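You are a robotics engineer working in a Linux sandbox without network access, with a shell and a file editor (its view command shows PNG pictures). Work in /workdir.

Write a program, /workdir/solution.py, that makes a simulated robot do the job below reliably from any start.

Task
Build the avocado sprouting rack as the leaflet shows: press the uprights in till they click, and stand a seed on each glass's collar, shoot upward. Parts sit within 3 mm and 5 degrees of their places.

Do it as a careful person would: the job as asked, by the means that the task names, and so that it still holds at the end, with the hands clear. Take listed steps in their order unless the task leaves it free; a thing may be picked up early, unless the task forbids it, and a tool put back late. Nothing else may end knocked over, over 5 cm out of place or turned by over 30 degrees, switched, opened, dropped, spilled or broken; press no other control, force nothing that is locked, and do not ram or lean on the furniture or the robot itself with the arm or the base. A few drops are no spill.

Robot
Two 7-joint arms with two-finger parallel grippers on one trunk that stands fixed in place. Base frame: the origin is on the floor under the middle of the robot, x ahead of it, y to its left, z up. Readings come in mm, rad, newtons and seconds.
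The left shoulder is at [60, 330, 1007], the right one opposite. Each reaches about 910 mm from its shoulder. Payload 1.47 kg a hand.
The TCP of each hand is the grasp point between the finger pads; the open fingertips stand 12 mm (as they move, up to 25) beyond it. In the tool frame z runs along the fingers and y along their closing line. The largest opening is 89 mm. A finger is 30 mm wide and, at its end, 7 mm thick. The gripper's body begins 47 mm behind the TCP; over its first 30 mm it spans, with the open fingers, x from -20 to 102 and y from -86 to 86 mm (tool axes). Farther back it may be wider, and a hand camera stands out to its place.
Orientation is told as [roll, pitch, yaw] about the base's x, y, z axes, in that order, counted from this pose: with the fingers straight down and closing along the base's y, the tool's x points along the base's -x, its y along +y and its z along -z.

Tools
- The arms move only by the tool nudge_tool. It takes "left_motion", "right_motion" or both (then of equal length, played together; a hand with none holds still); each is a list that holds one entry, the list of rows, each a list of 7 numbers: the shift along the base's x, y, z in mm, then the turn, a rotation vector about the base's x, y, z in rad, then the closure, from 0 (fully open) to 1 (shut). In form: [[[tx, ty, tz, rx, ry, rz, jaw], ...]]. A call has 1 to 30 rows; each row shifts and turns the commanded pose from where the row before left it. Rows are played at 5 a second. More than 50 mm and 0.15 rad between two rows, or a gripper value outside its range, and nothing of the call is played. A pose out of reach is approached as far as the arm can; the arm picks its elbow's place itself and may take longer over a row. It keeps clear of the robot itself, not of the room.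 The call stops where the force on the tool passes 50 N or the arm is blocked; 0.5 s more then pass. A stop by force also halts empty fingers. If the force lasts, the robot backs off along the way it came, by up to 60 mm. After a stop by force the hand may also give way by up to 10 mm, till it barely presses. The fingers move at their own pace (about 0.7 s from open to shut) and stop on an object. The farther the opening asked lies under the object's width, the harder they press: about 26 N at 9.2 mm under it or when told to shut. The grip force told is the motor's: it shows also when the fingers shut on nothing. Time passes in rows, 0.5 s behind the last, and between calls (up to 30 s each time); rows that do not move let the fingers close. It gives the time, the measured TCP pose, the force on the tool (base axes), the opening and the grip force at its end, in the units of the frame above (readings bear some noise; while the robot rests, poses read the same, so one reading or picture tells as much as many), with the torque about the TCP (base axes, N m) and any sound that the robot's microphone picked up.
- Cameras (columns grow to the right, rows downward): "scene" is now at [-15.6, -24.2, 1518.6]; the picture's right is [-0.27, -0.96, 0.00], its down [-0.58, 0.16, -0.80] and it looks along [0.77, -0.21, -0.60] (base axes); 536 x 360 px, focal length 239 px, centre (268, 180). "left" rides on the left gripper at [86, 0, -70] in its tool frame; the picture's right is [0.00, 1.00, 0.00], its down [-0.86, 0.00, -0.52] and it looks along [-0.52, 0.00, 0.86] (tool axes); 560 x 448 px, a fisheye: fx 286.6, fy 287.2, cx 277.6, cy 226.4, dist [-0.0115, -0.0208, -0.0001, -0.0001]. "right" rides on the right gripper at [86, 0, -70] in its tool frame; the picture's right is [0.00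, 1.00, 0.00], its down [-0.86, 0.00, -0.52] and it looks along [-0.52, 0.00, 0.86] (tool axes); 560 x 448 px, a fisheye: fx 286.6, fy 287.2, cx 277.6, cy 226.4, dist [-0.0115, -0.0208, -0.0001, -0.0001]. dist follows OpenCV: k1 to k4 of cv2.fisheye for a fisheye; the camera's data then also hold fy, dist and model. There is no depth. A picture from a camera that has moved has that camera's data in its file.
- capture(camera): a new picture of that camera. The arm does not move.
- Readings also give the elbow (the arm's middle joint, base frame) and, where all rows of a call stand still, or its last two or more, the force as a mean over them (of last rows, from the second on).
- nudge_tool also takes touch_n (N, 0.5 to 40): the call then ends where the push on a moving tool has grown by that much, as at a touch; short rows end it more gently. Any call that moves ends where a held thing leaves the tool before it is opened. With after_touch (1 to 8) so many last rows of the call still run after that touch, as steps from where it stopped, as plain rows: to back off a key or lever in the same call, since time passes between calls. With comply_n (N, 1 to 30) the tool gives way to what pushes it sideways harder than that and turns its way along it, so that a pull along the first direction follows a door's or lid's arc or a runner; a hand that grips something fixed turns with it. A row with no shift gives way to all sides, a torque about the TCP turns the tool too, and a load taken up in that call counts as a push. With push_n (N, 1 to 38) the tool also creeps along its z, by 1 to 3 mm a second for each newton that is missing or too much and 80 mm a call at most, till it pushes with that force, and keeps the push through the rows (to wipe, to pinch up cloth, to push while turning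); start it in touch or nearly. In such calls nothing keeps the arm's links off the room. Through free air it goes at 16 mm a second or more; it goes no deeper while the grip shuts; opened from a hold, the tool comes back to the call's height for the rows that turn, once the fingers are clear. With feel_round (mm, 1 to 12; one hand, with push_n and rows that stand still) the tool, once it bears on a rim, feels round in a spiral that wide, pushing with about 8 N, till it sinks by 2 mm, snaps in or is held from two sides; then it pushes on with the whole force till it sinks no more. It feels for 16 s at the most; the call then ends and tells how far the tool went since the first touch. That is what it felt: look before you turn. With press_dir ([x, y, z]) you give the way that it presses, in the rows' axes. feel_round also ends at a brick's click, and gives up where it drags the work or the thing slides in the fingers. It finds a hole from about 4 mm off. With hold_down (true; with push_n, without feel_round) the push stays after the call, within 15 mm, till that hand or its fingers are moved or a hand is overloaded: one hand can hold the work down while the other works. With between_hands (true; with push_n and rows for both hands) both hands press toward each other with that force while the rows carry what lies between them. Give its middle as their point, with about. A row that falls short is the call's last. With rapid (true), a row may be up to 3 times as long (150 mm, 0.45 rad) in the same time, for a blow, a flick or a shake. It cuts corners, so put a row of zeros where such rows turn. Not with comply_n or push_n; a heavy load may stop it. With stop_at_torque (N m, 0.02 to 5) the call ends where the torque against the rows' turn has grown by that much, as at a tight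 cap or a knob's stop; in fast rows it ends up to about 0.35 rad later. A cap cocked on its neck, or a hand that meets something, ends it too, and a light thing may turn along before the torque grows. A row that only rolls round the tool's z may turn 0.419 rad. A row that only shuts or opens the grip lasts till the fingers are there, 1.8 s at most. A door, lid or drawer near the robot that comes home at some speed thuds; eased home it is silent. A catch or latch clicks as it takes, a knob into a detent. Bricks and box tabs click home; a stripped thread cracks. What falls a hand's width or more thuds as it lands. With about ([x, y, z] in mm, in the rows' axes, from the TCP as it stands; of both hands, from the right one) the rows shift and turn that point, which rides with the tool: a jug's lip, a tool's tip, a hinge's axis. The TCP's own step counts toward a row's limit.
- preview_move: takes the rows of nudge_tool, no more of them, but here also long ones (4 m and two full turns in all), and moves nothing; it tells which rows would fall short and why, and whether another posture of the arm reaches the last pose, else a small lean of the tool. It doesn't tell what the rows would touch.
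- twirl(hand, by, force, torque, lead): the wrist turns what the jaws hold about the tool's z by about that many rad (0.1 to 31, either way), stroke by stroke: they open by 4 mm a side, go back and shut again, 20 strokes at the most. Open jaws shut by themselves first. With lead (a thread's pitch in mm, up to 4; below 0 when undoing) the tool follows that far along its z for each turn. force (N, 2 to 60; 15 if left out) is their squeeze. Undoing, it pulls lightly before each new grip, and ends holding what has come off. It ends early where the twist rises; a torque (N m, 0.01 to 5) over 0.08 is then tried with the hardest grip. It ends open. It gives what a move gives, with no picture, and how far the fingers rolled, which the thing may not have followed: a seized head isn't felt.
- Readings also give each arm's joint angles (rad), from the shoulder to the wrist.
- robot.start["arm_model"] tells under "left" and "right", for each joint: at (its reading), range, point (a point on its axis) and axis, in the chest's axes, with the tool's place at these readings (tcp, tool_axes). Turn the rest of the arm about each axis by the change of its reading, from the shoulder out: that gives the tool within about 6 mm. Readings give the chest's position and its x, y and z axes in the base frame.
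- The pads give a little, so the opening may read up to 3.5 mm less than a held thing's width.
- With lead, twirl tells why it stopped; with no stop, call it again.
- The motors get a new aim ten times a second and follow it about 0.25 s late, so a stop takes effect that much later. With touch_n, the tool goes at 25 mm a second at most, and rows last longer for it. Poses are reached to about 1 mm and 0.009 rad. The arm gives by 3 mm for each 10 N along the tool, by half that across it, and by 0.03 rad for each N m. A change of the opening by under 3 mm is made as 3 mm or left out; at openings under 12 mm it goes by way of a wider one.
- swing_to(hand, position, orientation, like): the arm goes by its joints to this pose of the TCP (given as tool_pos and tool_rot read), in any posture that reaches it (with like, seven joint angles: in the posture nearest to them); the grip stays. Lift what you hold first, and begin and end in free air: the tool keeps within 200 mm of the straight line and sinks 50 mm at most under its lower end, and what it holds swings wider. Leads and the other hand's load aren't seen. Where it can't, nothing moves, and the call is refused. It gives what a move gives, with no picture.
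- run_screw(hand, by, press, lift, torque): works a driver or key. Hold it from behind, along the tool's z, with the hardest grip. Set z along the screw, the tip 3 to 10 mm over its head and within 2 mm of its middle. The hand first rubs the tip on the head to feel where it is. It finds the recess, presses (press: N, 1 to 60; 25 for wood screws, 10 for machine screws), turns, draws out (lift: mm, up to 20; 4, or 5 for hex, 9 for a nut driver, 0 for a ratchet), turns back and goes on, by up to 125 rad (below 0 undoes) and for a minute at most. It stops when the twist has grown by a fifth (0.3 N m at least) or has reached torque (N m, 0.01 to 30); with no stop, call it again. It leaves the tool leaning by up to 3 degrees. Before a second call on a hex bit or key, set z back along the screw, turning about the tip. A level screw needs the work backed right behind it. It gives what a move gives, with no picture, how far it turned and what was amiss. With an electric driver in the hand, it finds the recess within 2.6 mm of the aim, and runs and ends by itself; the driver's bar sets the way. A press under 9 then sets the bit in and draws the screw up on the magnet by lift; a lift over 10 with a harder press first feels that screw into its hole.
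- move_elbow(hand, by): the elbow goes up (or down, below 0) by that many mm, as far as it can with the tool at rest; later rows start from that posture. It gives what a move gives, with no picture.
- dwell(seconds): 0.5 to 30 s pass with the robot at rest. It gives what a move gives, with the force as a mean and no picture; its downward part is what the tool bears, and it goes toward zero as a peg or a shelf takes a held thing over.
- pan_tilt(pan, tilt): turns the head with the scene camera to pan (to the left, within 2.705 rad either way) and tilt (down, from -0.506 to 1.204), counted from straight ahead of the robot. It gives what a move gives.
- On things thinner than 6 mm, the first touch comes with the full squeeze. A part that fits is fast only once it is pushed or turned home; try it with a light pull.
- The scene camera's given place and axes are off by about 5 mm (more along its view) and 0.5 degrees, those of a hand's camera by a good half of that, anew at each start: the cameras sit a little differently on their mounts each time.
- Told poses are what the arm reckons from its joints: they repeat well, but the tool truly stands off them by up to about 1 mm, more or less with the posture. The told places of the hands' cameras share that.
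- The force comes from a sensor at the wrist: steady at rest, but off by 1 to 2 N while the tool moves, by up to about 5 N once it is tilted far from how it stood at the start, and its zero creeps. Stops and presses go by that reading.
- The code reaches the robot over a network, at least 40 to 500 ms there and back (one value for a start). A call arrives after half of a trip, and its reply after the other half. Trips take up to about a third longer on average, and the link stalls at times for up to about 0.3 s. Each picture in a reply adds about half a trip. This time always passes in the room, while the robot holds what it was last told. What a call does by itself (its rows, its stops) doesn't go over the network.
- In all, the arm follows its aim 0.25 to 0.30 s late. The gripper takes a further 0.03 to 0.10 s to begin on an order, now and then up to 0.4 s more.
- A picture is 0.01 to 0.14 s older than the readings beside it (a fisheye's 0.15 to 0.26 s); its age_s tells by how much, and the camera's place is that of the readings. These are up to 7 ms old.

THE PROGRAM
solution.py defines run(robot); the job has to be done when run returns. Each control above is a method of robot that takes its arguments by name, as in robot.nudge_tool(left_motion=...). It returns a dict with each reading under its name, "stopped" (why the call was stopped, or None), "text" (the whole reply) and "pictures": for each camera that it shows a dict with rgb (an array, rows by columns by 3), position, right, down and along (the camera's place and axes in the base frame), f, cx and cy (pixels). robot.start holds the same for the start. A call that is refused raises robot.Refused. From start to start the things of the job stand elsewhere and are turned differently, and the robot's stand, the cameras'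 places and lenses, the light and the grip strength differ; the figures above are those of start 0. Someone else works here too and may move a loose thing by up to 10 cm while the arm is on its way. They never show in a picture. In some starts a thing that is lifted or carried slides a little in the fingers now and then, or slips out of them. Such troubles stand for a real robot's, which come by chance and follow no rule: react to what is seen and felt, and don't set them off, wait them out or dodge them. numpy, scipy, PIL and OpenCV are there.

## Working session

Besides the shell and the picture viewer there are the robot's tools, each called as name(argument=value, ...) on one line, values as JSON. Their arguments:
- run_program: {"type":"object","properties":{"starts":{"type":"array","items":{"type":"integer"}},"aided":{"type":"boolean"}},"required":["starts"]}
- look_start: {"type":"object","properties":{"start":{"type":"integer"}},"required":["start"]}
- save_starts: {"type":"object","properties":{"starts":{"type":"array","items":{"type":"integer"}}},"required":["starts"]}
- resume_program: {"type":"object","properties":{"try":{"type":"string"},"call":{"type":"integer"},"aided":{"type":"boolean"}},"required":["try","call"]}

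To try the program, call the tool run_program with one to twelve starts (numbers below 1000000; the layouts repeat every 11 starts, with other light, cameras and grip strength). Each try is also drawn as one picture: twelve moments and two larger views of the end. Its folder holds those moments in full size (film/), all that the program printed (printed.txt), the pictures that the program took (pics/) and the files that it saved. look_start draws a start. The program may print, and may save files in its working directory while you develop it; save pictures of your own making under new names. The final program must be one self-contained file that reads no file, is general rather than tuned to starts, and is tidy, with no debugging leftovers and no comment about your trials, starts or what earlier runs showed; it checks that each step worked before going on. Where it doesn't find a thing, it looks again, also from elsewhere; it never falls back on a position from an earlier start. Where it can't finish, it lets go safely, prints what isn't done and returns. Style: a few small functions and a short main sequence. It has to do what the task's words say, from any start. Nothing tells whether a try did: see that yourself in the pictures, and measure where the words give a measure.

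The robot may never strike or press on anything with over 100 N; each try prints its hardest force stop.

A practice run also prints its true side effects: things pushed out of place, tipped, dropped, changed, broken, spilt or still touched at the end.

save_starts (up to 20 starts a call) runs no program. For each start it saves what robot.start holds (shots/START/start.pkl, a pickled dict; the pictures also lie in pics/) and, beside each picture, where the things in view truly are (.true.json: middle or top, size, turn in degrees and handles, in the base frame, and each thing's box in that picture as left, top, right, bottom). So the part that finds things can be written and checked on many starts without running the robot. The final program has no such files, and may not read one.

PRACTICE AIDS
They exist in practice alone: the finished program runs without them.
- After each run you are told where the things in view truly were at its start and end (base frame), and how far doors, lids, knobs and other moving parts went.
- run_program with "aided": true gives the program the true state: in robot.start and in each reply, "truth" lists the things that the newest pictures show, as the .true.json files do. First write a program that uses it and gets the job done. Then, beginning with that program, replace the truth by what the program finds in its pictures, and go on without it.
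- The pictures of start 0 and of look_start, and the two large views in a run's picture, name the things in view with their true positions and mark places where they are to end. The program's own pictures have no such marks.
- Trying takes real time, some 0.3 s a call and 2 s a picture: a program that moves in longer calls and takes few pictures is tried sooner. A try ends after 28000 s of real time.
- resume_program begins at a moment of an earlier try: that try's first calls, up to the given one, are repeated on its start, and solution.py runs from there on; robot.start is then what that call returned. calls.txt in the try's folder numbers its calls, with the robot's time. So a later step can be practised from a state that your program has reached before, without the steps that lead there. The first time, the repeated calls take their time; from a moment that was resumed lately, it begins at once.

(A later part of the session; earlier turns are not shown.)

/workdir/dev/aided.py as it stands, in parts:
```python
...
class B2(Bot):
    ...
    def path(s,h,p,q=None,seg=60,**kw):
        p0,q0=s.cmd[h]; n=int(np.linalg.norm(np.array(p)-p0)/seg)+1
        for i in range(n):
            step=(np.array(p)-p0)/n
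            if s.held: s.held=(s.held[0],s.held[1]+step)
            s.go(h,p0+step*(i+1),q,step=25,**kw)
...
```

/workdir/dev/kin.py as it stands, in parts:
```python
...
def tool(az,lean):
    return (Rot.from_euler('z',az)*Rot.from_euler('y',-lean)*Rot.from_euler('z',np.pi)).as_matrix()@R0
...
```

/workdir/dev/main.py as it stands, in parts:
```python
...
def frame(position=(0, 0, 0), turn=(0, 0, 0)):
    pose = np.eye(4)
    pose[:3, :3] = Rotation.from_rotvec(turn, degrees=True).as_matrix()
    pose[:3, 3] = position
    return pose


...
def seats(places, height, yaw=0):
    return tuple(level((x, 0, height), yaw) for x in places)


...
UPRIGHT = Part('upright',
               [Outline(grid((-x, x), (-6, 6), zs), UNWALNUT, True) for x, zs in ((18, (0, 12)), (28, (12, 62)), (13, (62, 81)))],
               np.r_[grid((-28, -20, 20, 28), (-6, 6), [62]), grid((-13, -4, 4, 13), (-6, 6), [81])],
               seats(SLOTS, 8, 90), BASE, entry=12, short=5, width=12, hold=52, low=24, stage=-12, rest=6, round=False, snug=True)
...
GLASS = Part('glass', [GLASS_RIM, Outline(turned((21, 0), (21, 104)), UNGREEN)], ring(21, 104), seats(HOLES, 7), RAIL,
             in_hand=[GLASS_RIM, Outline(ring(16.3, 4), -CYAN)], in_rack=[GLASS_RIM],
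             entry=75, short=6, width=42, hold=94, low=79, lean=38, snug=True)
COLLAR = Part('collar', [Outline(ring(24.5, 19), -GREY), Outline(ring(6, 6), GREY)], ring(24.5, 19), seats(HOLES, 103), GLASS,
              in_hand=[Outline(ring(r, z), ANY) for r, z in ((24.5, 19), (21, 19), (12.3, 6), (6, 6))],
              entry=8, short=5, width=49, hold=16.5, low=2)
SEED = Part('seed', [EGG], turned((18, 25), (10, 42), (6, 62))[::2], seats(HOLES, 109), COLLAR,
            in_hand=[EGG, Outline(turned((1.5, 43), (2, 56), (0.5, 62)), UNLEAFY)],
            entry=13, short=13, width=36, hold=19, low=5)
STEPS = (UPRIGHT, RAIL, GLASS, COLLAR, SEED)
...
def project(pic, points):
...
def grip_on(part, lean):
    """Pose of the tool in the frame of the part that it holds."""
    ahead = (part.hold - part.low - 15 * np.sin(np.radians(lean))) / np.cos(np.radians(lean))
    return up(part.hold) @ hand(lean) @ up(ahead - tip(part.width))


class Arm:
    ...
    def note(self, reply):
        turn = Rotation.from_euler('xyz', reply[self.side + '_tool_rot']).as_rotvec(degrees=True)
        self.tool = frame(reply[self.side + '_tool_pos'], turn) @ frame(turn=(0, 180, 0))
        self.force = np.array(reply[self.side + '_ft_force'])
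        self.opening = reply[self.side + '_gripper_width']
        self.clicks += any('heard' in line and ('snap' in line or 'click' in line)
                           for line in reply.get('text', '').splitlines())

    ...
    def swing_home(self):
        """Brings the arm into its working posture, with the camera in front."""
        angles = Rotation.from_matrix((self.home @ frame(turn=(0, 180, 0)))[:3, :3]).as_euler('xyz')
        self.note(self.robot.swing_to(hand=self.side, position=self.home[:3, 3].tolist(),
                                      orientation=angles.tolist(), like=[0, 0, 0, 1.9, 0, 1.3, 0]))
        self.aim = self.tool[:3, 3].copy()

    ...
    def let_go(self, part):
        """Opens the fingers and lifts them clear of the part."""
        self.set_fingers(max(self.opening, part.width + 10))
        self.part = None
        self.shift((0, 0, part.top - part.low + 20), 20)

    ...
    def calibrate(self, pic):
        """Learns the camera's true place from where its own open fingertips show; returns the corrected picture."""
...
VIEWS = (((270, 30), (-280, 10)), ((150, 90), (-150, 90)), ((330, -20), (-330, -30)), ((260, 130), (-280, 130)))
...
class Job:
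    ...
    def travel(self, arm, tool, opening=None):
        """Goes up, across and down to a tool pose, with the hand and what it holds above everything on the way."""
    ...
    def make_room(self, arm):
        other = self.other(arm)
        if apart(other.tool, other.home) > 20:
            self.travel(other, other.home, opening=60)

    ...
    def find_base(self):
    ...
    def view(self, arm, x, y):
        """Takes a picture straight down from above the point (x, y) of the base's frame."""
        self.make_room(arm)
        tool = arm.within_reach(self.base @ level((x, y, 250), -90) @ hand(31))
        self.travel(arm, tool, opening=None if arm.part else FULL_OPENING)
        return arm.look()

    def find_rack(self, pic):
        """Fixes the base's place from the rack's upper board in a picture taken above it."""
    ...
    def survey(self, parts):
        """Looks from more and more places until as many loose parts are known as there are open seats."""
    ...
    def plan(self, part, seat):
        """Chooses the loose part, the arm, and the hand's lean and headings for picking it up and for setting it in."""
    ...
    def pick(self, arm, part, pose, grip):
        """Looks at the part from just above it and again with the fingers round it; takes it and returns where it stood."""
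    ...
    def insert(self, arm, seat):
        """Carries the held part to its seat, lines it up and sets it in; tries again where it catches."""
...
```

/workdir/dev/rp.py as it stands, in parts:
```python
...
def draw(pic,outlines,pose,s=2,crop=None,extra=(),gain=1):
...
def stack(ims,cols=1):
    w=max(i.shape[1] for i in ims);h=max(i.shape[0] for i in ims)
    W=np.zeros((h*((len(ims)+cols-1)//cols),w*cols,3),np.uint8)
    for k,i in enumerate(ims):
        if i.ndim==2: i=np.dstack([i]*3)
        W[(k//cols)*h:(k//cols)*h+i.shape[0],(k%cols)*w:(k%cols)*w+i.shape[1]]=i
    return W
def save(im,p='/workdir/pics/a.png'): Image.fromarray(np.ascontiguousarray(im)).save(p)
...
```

View /workdir/pics/a.png

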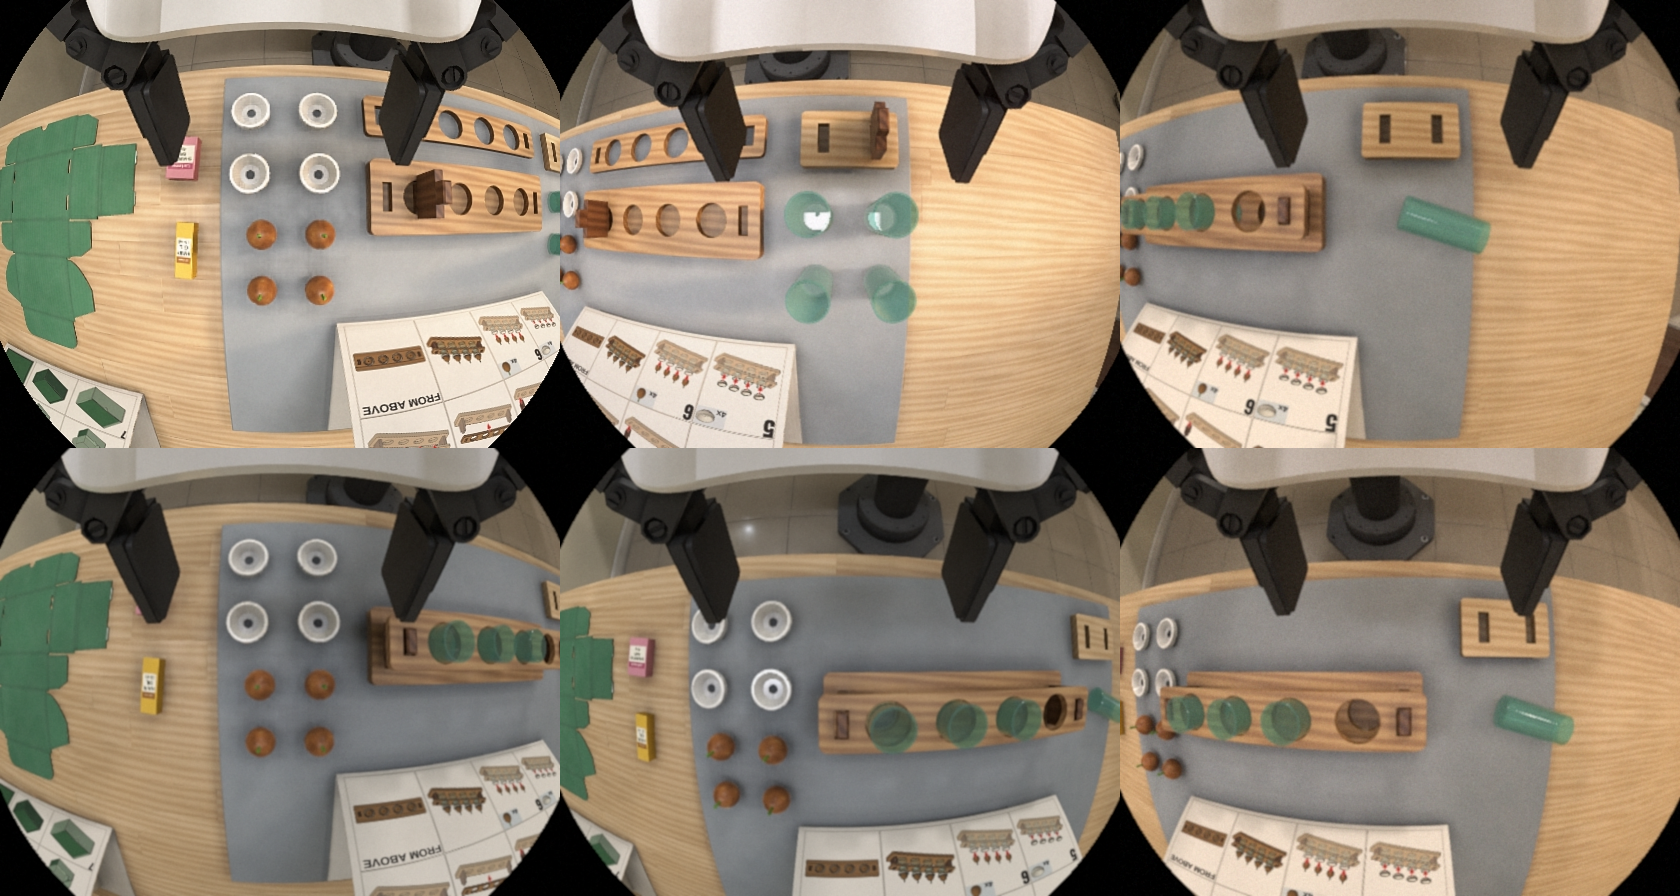

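```bash
cd /workdir; cat > dev/drop.py <<'E'

import pickle as _pk
np.set_printoptions(suppress=True, linewidth=200, precision=0)
_N = {'rail': 'rack rail', 'upright': 'rack upright', 'glass': 'sprouting glass', 'collar': 'seed collar', 'seed': 'sprouted seed'}
def run(robot):
    job = Job(robot); rng = np.random.default_rng(int(robot.start['right_tool_pos'][0] * 10))
    for arm in job.arms: arm.swing_home()
    job.find_base()
    for arm in job.arms: job.find_rack(arm.calibrate(job.view(arm, 40 * arm.sign, 20)))
    job.survey(STEPS)
    def truth():
        T = robot.capture(camera='scene').get('truth'); return T
    def snap(tag):
        out = []
        for pair in VIEWS[:2]:
            for arm, (x, y) in zip(job.arms, pair):
                p = job.view(arm, x, y); p.update(tool=arm.tool, opening=arm.opening, side=arm.side, rgb=p['rgb'].astype(np.uint8)); out.append(p)
        for arm in job.arms: job.make_room(arm)
        _pk.dump(dict(pics=out, truth=truth(), base=job.base), open(tag + '.pkl', 'wb'))
    for part in (COLLAR, SEED, GLASS, UPRIGHT):
        while job.loose[part]:
            seat = part.seats[len(job.loose[part]) - 1]
            index, arm, lean, pose, goal = job.plan(part, seat); job.make_room(arm)
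            try: pose = job.pick(arm, part, pose, grip_on(part, lean))
            except Trouble as t:
                print(part.name, t); del job.loose[part][index]; arm.let_go(part); continue
            del job.loose[part][index]
            play, z0 = arm.play, arm.tool[2, 3]; info = {}
            def dropping(steps, **o):
                k = int(rng.integers(1, 5)) if rng.random() < 0.6 else int(rng.integers(4, max(5, len(steps) - 4))); info['k'] = k, len(steps), np.sum(steps[:k], 0)[:3]
                rows = [[*map(float, s), 1.0 if i < k else float(1 - (part.width + 14) / 88.8)] for i, s in enumerate(steps[:min(30, k + 4)])]
                r = robot.nudge_tool(**{arm.side + '_motion': [rows]}); arm.note(r); arm.aim = arm.tool[:3, 3].copy(); arm.closure = rows[-1][-1]; info['t'] = 'thud' in r['text']
            arm.play = dropping
            try: job.travel(arm, job.base @ frame((0, part.stage, part.entry + 30)) @ goal @ arm.grip)
            except Trouble: pass
            arm.play = play; arm.let_go(part); job.travel(arm, arm.home, opening=60); robot.dwell(seconds=2)
            T = [t for t in truth() if t['name'] == _N[part.name]]
            print(part.name, pose[:2, 3], info['k'], '|', ' '.join(f"{np.array(t['centre'])}t{t['tilt']}" for t in T))
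        if part in (SEED, UPRIGHT): snap('after_' + part.name)
    print(T[0])
E
cat dev/main.py dev/drop.py > solution.py
```

```text
(no output)
```

run_program(starts=[11,12,13], aided=true)

```text
start 11: the program ran to its end; ended at 439 s after 211 calls; force stops 0; side effects: none; picture: runs/023_start11/film.png
truly, at the start (base frame, mm): rack base middle [702.0, -64.0, 764.0], turned -90.0 degrees; sprouting glass middle [695.0, 176.0, 806.0], turned -90.0 degrees; sprouting glass middle [695.0, 256.0, 806.0], turned -90.0 degrees; sprouting glass middle [775.0, 176.0, 806.0], turned -90.0 degrees; sprouting glass middle [775.0, 256.0, 806.0], turned -90.0 degrees; rack rail middle [592.0, -65.0, 760.0], turned -90.0 degrees; seed collar middle [594.0, -300.0, 763.0], turned -90.0 degrees; sprouted seed middle [750.0, -299.0, 785.0], turned -90.0 degrees; seed collar middle [594.0, -385.0, 763.0], turned -90.0 degrees; sprouted seed middle [750.0, -369.0, 785.0], turned -40.0 degrees; seed collar middle [676.0, -300.0, 763.0], turned -90.0 degrees; sprouted seed middle [818.0, -299.0, 785.0], turned 10.0 degrees; seed collar middle [676.0, -385.0, 763.0], turned -90.0 degrees; sprouted seed middle [818.0, -369.0, 785.0], turned 60.0 degrees; rack upright middle [598.0, 247.0, 800.0], turned -90.0 degrees; rack upright middle [598.0, 183.0, 800.0], turned -90.0 degrees
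truly, at the end (base frame, mm): rack base middle [702.0, -64.0, 764.0], turned -90.0 degrees; sprouting glass middle [685.0, 184.0, 775.0], turned -179.0 degrees; sprouting glass middle [689.0, 263.0, 806.0], turned -91.0 degrees; sprouting glass middle [775.0, 177.0, 806.0], turned -93.0 degrees; sprouting glass middle [771.0, 254.0, 806.0], turned -94.0 degrees; rack rail middle [592.0, -65.0, 760.0], turned -90.0 degrees; seed collar middle [595.0, -297.0, 763.0], turned -90.0 degrees; sprouted seed middle [704.0, -171.0, 794.0], turned -78.0 degrees; seed collar middle [610.0, -328.0, 775.0], turned -96.0 degrees; sprouted seed middle [747.0, -362.0, 785.0], turned -44.0 degrees; seed collar middle [678.0, -298.0, 763.0], turned -91.0 degrees; sprouted seed middle [856.0, -267.0, 771.0], turned 164.0 degrees; seed collar middle [647.0, -267.0, 768.0], turned -83.0 degrees; sprouted seed middle [818.0, -368.0, 785.0], turned 56.0 degrees; rack upright middle [687.0, 86.0, 780.0], turned -13.0 degrees; rack upright middle [627.0, -46.0, 776.0], turned 0.0 degrees
collar [ 676. -300.] (1, 16, array([ 0.,  0., 26.])) | [ 594. -300.  763.]t0 [ 594. -385.  763.]t0 [ 676. -297.  763.]t0 [ 676. -385.  763.]t0
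collar [ 594. -301.] (2, 14, array([ 0., -0., 42.])) | [ 595. -297.  763.]t0 [ 594. -385.  763.]t0 [ 676. -297.  763.]t0 [ 676. -385.  763.]t0
collar [ 595. -386.] (4, 14, array([ 9., 64., 64.])) | [ 595. -297.  763.]t0 [ 610. -328.  775.]t55 [ 676. -297.  763.]t0 [ 676. -385.  763.]t0
collar [ 677. -385.] (6, 13, array([-19.,  92., 106.])) | [ 595. -297.  763.]t0 [ 610. -328.  775.]t55 [ 678. -298.  763.]t0 [ 647. -267.  768.]t19
seed [ 750. -300.] (6, 17, array([-32.,  92.,  96.])) | [ 704. -173.  792.]t0 [ 750. -369.  785.]t0 [ 818. -299.  785.]t0 [ 818. -369.  785.]t0
seed [ 752. -370.] (3, 17, array([ 0., -0., 76.])) | [ 704. -173.  792.]t0 [ 747. -362.  785.]t0 [ 818. -299.  785.]t0 [ 818. -369.  785.]t0
seed [ 818. -300.] (7, 15, array([-82.,  88., 109.])) | [ 704. -171.  794.]t13 [ 747. -362.  785.]t0 [ 856. -267.  771.]t95 [ 818. -369.  785.]t0
seed [ 819. -370.] (2, 14, array([ 1., -0., 40.])) | [ 704. -171.  794.]t13 [ 747. -362.  785.]t0 [ 856. -267.  771.]t95 [ 818. -368.  785.]t0
glass [695. 256.] (3, 14, array([-0., -0., 94.])) | [695. 176. 806.]t0 [689. 263. 806.]t0 [775. 176. 806.]t0 [775. 256. 806.]t0
glass [775. 256.] (4, 17, array([ -0.,  -0., 125.])) | [695. 176. 806.]t0 [689. 263. 806.]t0 [775. 176. 806.]t0 [771. 254. 806.]t0
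glass [776. 176.] (2, 16, array([ 0., -0., 62.])) | [695. 176. 806.]t0 [689. 263. 806.]t0 [775. 177. 806.]t0 [771. 254. 806.]t0
glass [696. 176.] (4, 16, array([-10., -62.,  55.])) | [685. 184. 775.]t90 [689. 263. 806.]t0 [775. 177. 806.]t0 [771. 254. 806.]t0
upright [597. 247.] (7, 13, array([  79., -107.,  103.])) | [687.  86. 780.]t90 [598. 183. 800.]t0
upright [598. 182.] (7, 17, array([  49., -165.,   40.])) | [687.  86. 780.]t90 [627. -46. 776.]t95
{'name': 'rack upright', 'centre': [687.0, 86.0, 780.0], 'size': [12.0, 56.0, 81.0], 'yaw': -13.0, 'tilt': 90, 'foot_top_z': [774.0, 786.0]}

start 12: the program ran to its end; ended at 434 s after 211 calls; force stops 0; side effects: sr glass1 broken; picture: runs/023_start12/film.png
truly, at the start (base frame, mm): rack base middle [705.0, -77.0, 764.0], turned -87.0 degrees; sprouting glass middle [687.0, 163.0, 806.0], turned -87.0 degrees; sprouting glass middle [683.0, 242.0, 806.0], turned -87.0 degrees; sprouting glass middle [767.0, 167.0, 806.0], turned -87.0 degrees; sprouting glass middle [763.0, 247.0, 806.0], turned -87.0 degrees; rack rail middle [595.0, -83.0, 760.0], turned -87.0 degrees; seed collar middle [608.0, -317.0, 763.0], turned -87.0 degrees; sprouted seed middle [763.0, -309.0, 785.0], turned -87.0 degrees; seed collar middle [612.0, -402.0, 763.0], turned -87.0 degrees; sprouted seed middle [767.0, -379.0, 785.0], turned -37.0 degrees; seed collar middle [690.0, -313.0, 763.0], turned -87.0 degrees; sprouted seed middle [831.0, -305.0, 785.0], turned 13.0 degrees; seed collar middle [694.0, -398.0, 763.0], turned -87.0 degrees; sprouted seed middle [835.0, -375.0, 785.0], turned 63.0 degrees; rack upright middle [586.0, 229.0, 800.0], turned -87.0 degrees; rack upright middle [590.0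, 165.0, 800.0], turned -87.0 degrees
truly, at the end (base frame, mm): rack base middle [705.0, -77.0, 764.0], turned -87.0 degrees; sprouting glass middle [688.0, 156.0, 806.0], turned -91.0 degrees; sprouting glass middle [-8351.0, 2782.0, -60000.0], turned 106.0 degrees; sprouting glass middle [680.0, -23.0, 826.0], turned -107.0 degrees; sprouting glass middle [764.0, 246.0, 806.0], turned -90.0 degrees; rack rail middle [603.0, -45.0, 760.0], turned -87.0 degrees; seed collar middle [609.0, -315.0, 763.0], turned -86.0 degrees; sprouted seed middle [763.0, -308.0, 785.0], turned -83.0 degrees; seed collar middle [621.0, -350.0, 773.0], turned -91.0 degrees; sprouted seed middle [768.0, -376.0, 785.0], turned -35.0 degrees; seed collar middle [676.0, -265.0, 773.0], turned -75.0 degrees; sprouted seed middle [738.0, -187.0, 789.0], turned 22.0 degrees; seed collar middle [694.0, -398.0, 763.0], turned -92.0 degrees; sprouted seed middle [827.0, -377.0, 785.0], turned 59.0 degrees; rack upright middle [652.0, 171.0, 794.0], turned -7.0 degrees; rack upright middle [609.0, 75.0, 772.0], turned -80.0 degrees
collar [ 608. -318.] (2, 16, array([-0., -0., 41.])) | [ 609. -315.  763.]t0 [ 612. -402.  763.]t0 [ 690. -313.  763.]t0 [ 694. -398.  763.]t0
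collar [ 690. -313.] (4, 14, array([-7., 34., 88.])) | [ 609. -315.  763.]t0 [ 612. -402.  763.]t0 [ 677. -265.  773.]t47 [ 694. -398.  763.]t0
collar [ 612. -402.] (4, 14, array([ 5., 64., 63.])) | [ 609. -315.  763.]t0 [ 621. -350.  773.]t48 [ 677. -265.  773.]t47 [ 694. -398.  763.]t0
collar [ 694. -398.] (2, 13, array([ 0.,  0., 53.])) | [ 609. -315.  763.]t0 [ 621. -350.  773.]t48 [ 677. -265.  773.]t47 [ 694. -398.  763.]t0
seed [ 764. -309.] (1, 17, array([ 0.,  0., 25.])) | [ 763. -308.  785.]t0 [ 767. -379.  785.]t0 [ 831. -305.  785.]t0 [ 835. -375.  785.]t0
seed [ 768. -378.] (1, 17, array([ 0.,  0., 25.])) | [ 763. -308.  785.]t0 [ 768. -376.  785.]t0 [ 831. -305.  785.]t0 [ 835. -375.  785.]t0
seed [ 832. -305.] (6, 15, array([-65.,  62., 100.])) | [ 763. -308.  785.]t0 [ 768. -376.  785.]t0 [ 738. -187.  789.]t106 [ 835. -375.  785.]t0
seed [ 835. -375.] (2, 14, array([-0.,  0., 40.])) | [ 763. -308.  785.]t0 [ 768. -376.  785.]t0 [ 738. -187.  789.]t106 [ 827. -377.  785.]t0
glass [682. 242.] (2, 14, array([ 0.,  0., 63.])) | [687. 163. 806.]t0 [ -8351.   2782. -60000.]t90 [767. 167. 806.]t0 [763. 247. 806.]t0
glass [762. 246.] (1, 17, array([-0., -0., 31.])) | [687. 163. 806.]t0 [ -8351.   2782. -60000.]t90 [767. 167. 806.]t0 [764. 246. 806.]t0
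glass [767. 167.] (10, 16, array([ -86., -184.,  125.])) | [687. 163. 806.]t0 [ -8351.   2782. -60000.]t90 [679. -22. 826.]t0 [764. 246. 806.]t0
glass [687. 162.] (2, 16, array([ 0.,  1., 41.])) | [688. 156. 806.]t0 [ -8351.   2782. -60000.]t90 [679. -22. 826.]t0 [764. 246. 806.]t0
upright [585. 228.] (5, 13, array([ 41., -51., 103.])) | [652. 171. 794.]t0 [589. 165. 800.]t0
upright [587. 166.] (3, 17, array([ 11., -33.,  37.])) | [652. 171. 794.]t0 [609.  75. 772.]t90
{'name': 'rack upright', 'centre': [652.0, 171.0, 794.0], 'size': [12.0, 56.0, 81.0], 'yaw': -7.0, 'tilt': 0, 'foot_top_z': [754.0, 835.0]}

start 13: the program ran to its end; ended at 369 s after 184 calls; force stops 0; side effects: none; picture: runs/023_start13/film.png
truly, at the start (base frame, mm): rack base middle [695.0, -7.0, 764.0], turned -90.0 degrees; sprouting glass middle [691.0, 233.0, 806.0], turned -90.0 degrees; sprouting glass middle [691.0, 313.0, 806.0], turned -90.0 degrees; sprouting glass middle [771.0, 233.0, 806.0], turned -90.0 degrees; sprouting glass middle [771.0, 313.0, 806.0], turned -90.0 degrees; rack rail middle [585.0, -6.0, 760.0], turned -90.0 degrees; seed collar middle [585.0, -241.0, 763.0], turned -90.0 degrees; sprouted seed middle [741.0, -242.0, 785.0], turned -90.0 degrees; seed collar middle [584.0, -326.0, 763.0], turned -90.0 degrees; sprouted seed middle [741.0, -312.0, 785.0], turned -40.0 degrees; seed collar middle [667.0, -242.0, 763.0], turned -90.0 degrees; sprouted seed middle [809.0, -242.0, 785.0], turned 10.0 degrees; seed collar middle [666.0, -327.0, 763.0], turned -90.0 degrees; sprouted seed middle [809.0, -312.0, 785.0], turned 60.0 degrees; rack upright middle [594.0, 306.0, 800.0], turned -90.0 degrees; rack upright middle [594.0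, 242.0, 800.0], turned -90.0 degrees
truly, at the end (base frame, mm): rack base middle [695.0, -7.0, 764.0], turned -90.0 degrees; sprouting glass middle [691.0, 233.0, 806.0], turned -90.0 degrees; sprouting glass middle [681.0, 365.0, 773.0], turned 133.0 degrees; sprouting glass middle [699.0, 69.0, 826.0], turned -103.0 degrees; sprouting glass middle [726.0, 257.0, 806.0], turned -103.0 degrees; rack rail middle [585.0, -6.0, 760.0], turned -90.0 degrees; seed collar middle [578.0, -239.0, 763.0], turned -85.0 degrees; sprouted seed middle [725.0, -294.0, 785.0], turned -91.0 degrees; seed collar middle [626.0, -198.0, 763.0], turned -23.0 degrees; sprouted seed middle [710.0, -108.0, 789.0], turned 4.0 degrees; seed collar middle [667.0, -242.0, 763.0], turned -90.0 degrees; sprouted seed middle [741.0, -194.0, 769.0], turned 114.0 degrees; seed collar middle [636.0, -135.0, 775.0], turned -70.0 degrees; sprouted seed middle [711.0, -253.0, 768.0], turned -96.0 degrees; rack upright middle [610.0, 200.0, 773.0], turned -88.0 degrees; rack upright middle [594.0, 248.0, 801.0], turned -90.0 degrees
collar [ 666. -325.] (8, 19, array([-16., 162., 102.])) | [ 585. -241.  763.]t0 [ 584. -326.  763.]t0 [ 667. -242.  763.]t0 [ 636. -140.  775.]t56
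collar [ 584. -326.] (5, 16, array([11., 96., 70.])) | [ 585. -242.  763.]t0 [ 605. -207.  772.]t43 [ 667. -242.  763.]t0 [ 636. -140.  775.]t56
collar [ 584. -243.] (1, 12, array([ 1.,  1., 22.])) | [ 578. -239.  763.]t0 [ 626. -198.  763.]t0 [ 667. -242.  763.]t0 [ 636. -140.  775.]t56
collar the fingers met something on their way down to the collar
seed [ 740. -311.] (9, 19, array([-53., 188., 114.])) | [ 741. -242.  785.]t0 [ 703. -121.  792.]t37 [ 809. -242.  785.]t0 [ 809. -312.  785.]t0
seed the seed is not where it was seen
seed [ 809. -311.] (7, 16, array([-73., 107., 110.])) | [ 725. -293.  785.]t0 [ 703. -121.  792.]t37 [ 809. -242.  785.]t0 [ 722. -244.  770.]t100
seed [ 809. -241.] (8, 13, array([-139.,   98.,  124.])) | [ 725. -294.  785.]t0 [ 710. -108.  789.]t54 [ 741. -194.  769.]t106 [ 711. -253.  768.]t109
glass [771. 313.] (6, 15, array([-37., -53., 125.])) | [691. 233. 806.]t0 [691. 313. 806.]t0 [771. 233. 806.]t0 [726. 257. 806.]t0
glass [691. 314.] (5, 16, array([ -7., -31., 125.])) | [691. 233. 806.]t0 [681. 365. 773.]t98 [771. 233. 806.]t0 [726. 257. 806.]t0
glass the fingers met something on their way down to the glass
glass [771. 234.] (7, 16, array([ -66., -155.,   74.])) | [691. 233. 806.]t0 [681. 365. 773.]t98 [699.  69. 826.]t0 [726. 257. 806.]t0
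upright [593. 305.] (8, 13, array([  95., -135.,  103.])) | [610. 200. 773.]t102 [594. 248. 801.]t11
upright the upright is not where it was seen
{'name': 'rack upright', 'centre': [610.0, 200.0, 773.0], 'size': [12.0, 56.0, 81.0], 'yaw': -88.0, 'tilt': 102, 'foot_top_z': [750.0, 796.0]}
```

```bash
cd /workdir; cat > dev/fallen.py <<'E'
import sys; sys.path.insert(0,'/workdir/dev')
from rp import *
def load(run,tag):
    d=pickle.load(open(f'/workdir/runs/{run}/{tag}.pkl','rb'))
    for p in d['pics']: p['rgb']=p['rgb'].astype(np.float32)
    return d
def crop(p,c,r=45,s=4,ol=None,pose=None):
    u,v=project(p,c).astype(int); u=min(max(u,r),560-r); v=min(max(v,r),448-r)
    return draw(p,ol,pose,s,(u-r,v-r,u+r,v+r))
E
cat > /tmp/a.py <<'E'
import sys; sys.path.insert(0,'/workdir/dev')
from fallen import *
ims=[]
for s in (11,12,13):
    d=load(f'023_start{s}','after_upright')
    for t in d['truth']:
        if t['tilt']>10 and t['centre'][2]>0:
            c=np.array(t['centre']); P=sorted(d['pics'],key=lambda p:np.linalg.norm(p['position'][:2]-c[:2]))
            print(s,t['name'],t['centre'],t['tilt'],t['yaw'],np.linalg.norm(P[0]['position'][:2]-c[:2]).round())
            ims.append(crop(P[0],c,70,2))
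save(stack(ims,6))
st=pickle.load(open(glob.glob('/workdir/shots/*/start.pkl')[0],'rb')) if glob.glob('/workdir/shots/*/start.pkl') else None
if st: print([j['range'] for j in st['arm_model']['left']['joints']] if 'joints' in st['arm_model']['left'] else st['arm_model']['left'])
E
python3 /tmp/a.py
```

```text
11 sprouting glass [685.0, 184.0, 775.0] 90 -179.0 32.0
11 sprouted seed [704.0, -171.0, 794.0] 13 -78.0 71.0
11 seed collar [610.0, -328.0, 775.0] 55 -96.0 117.0
11 sprouted seed [856.0, -267.0, 771.0] 95 164.0 147.0
11 seed collar [647.0, -267.0, 768.0] 19 -83.0 48.0
11 rack upright [687.0, 86.0, 780.0] 90 -13.0 37.0
11 rack upright [627.0, -46.0, 776.0] 95 0.0 132.0
12 seed collar [621.0, -350.0, 773.0] 48 -91.0 125.0
12 seed collar [676.0, -265.0, 773.0] 47 -75.0 40.0
12 sprouted seed [738.0, -187.0, 789.0] 106 22.0 89.0
12 rack upright [609.0, 75.0, 772.0] 90 -80.0 36.0
13 sprouting glass [681.0, 365.0, 773.0] 98 133.0 104.0
13 sprouted seed [710.0, -108.0, 789.0] 54 4.0 82.0
13 sprouted seed [741.0, -194.0, 769.0] 106 114.0 92.0
13 seed collar [636.0, -135.0, 775.0] 55 -70.0 19.0
13 sprouted seed [711.0, -253.0, 768.0] 109 -96.0 33.0
13 rack upright [610.0, 200.0, 773.0] 102 -88.0 65.0
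13 rack upright [594.0, 248.0, 801.0] 11 -90.0 111.0
{'at': [-0.40684, 0.13177, -0.23021, 1.72159, 0.03107, 1.29137, 2.49809], 'range': [[-3.05433, 3.05433], [-2.02458, 2.05949], [-3.05433, 3.05433], [-0.05236, 3.15905], [-3.05433, 3.05433], [-1.65806, 3.10669], [-3.05433, 3.05433]], 'point': [[60.0, 330.0, 0.0], [60.0, 330.0, 0.0], [95.4, 345.2, 290.5], [137.2, 376.3, 283.7], [419.0, 584.8, 263.9], [419.0, 584.8, 263.9], [479.8, 630.4, 166.9]], 'axis': [[0.0, 0.0, -1.0], [-0.3957, 0.9184, 0.0], [-0.1207, -0.052, -0.9913], [-0.593, 0.8046, 0.03], [-0.7689, -0.577, 0.2755], [-0.6002, 0.7999, 0.0001], [-0.0002, -0.0002, 1.0]], 'slides': [False, False, False, False, False, False, False], 'tcp': [479.9, 630.5, 17.1], 'tool_axes': [[-1.0, -0.0003, -0.0002], [-0.0003, 1.0, 0.0002], [0.0002, 0.0002, -1.0]]}
```

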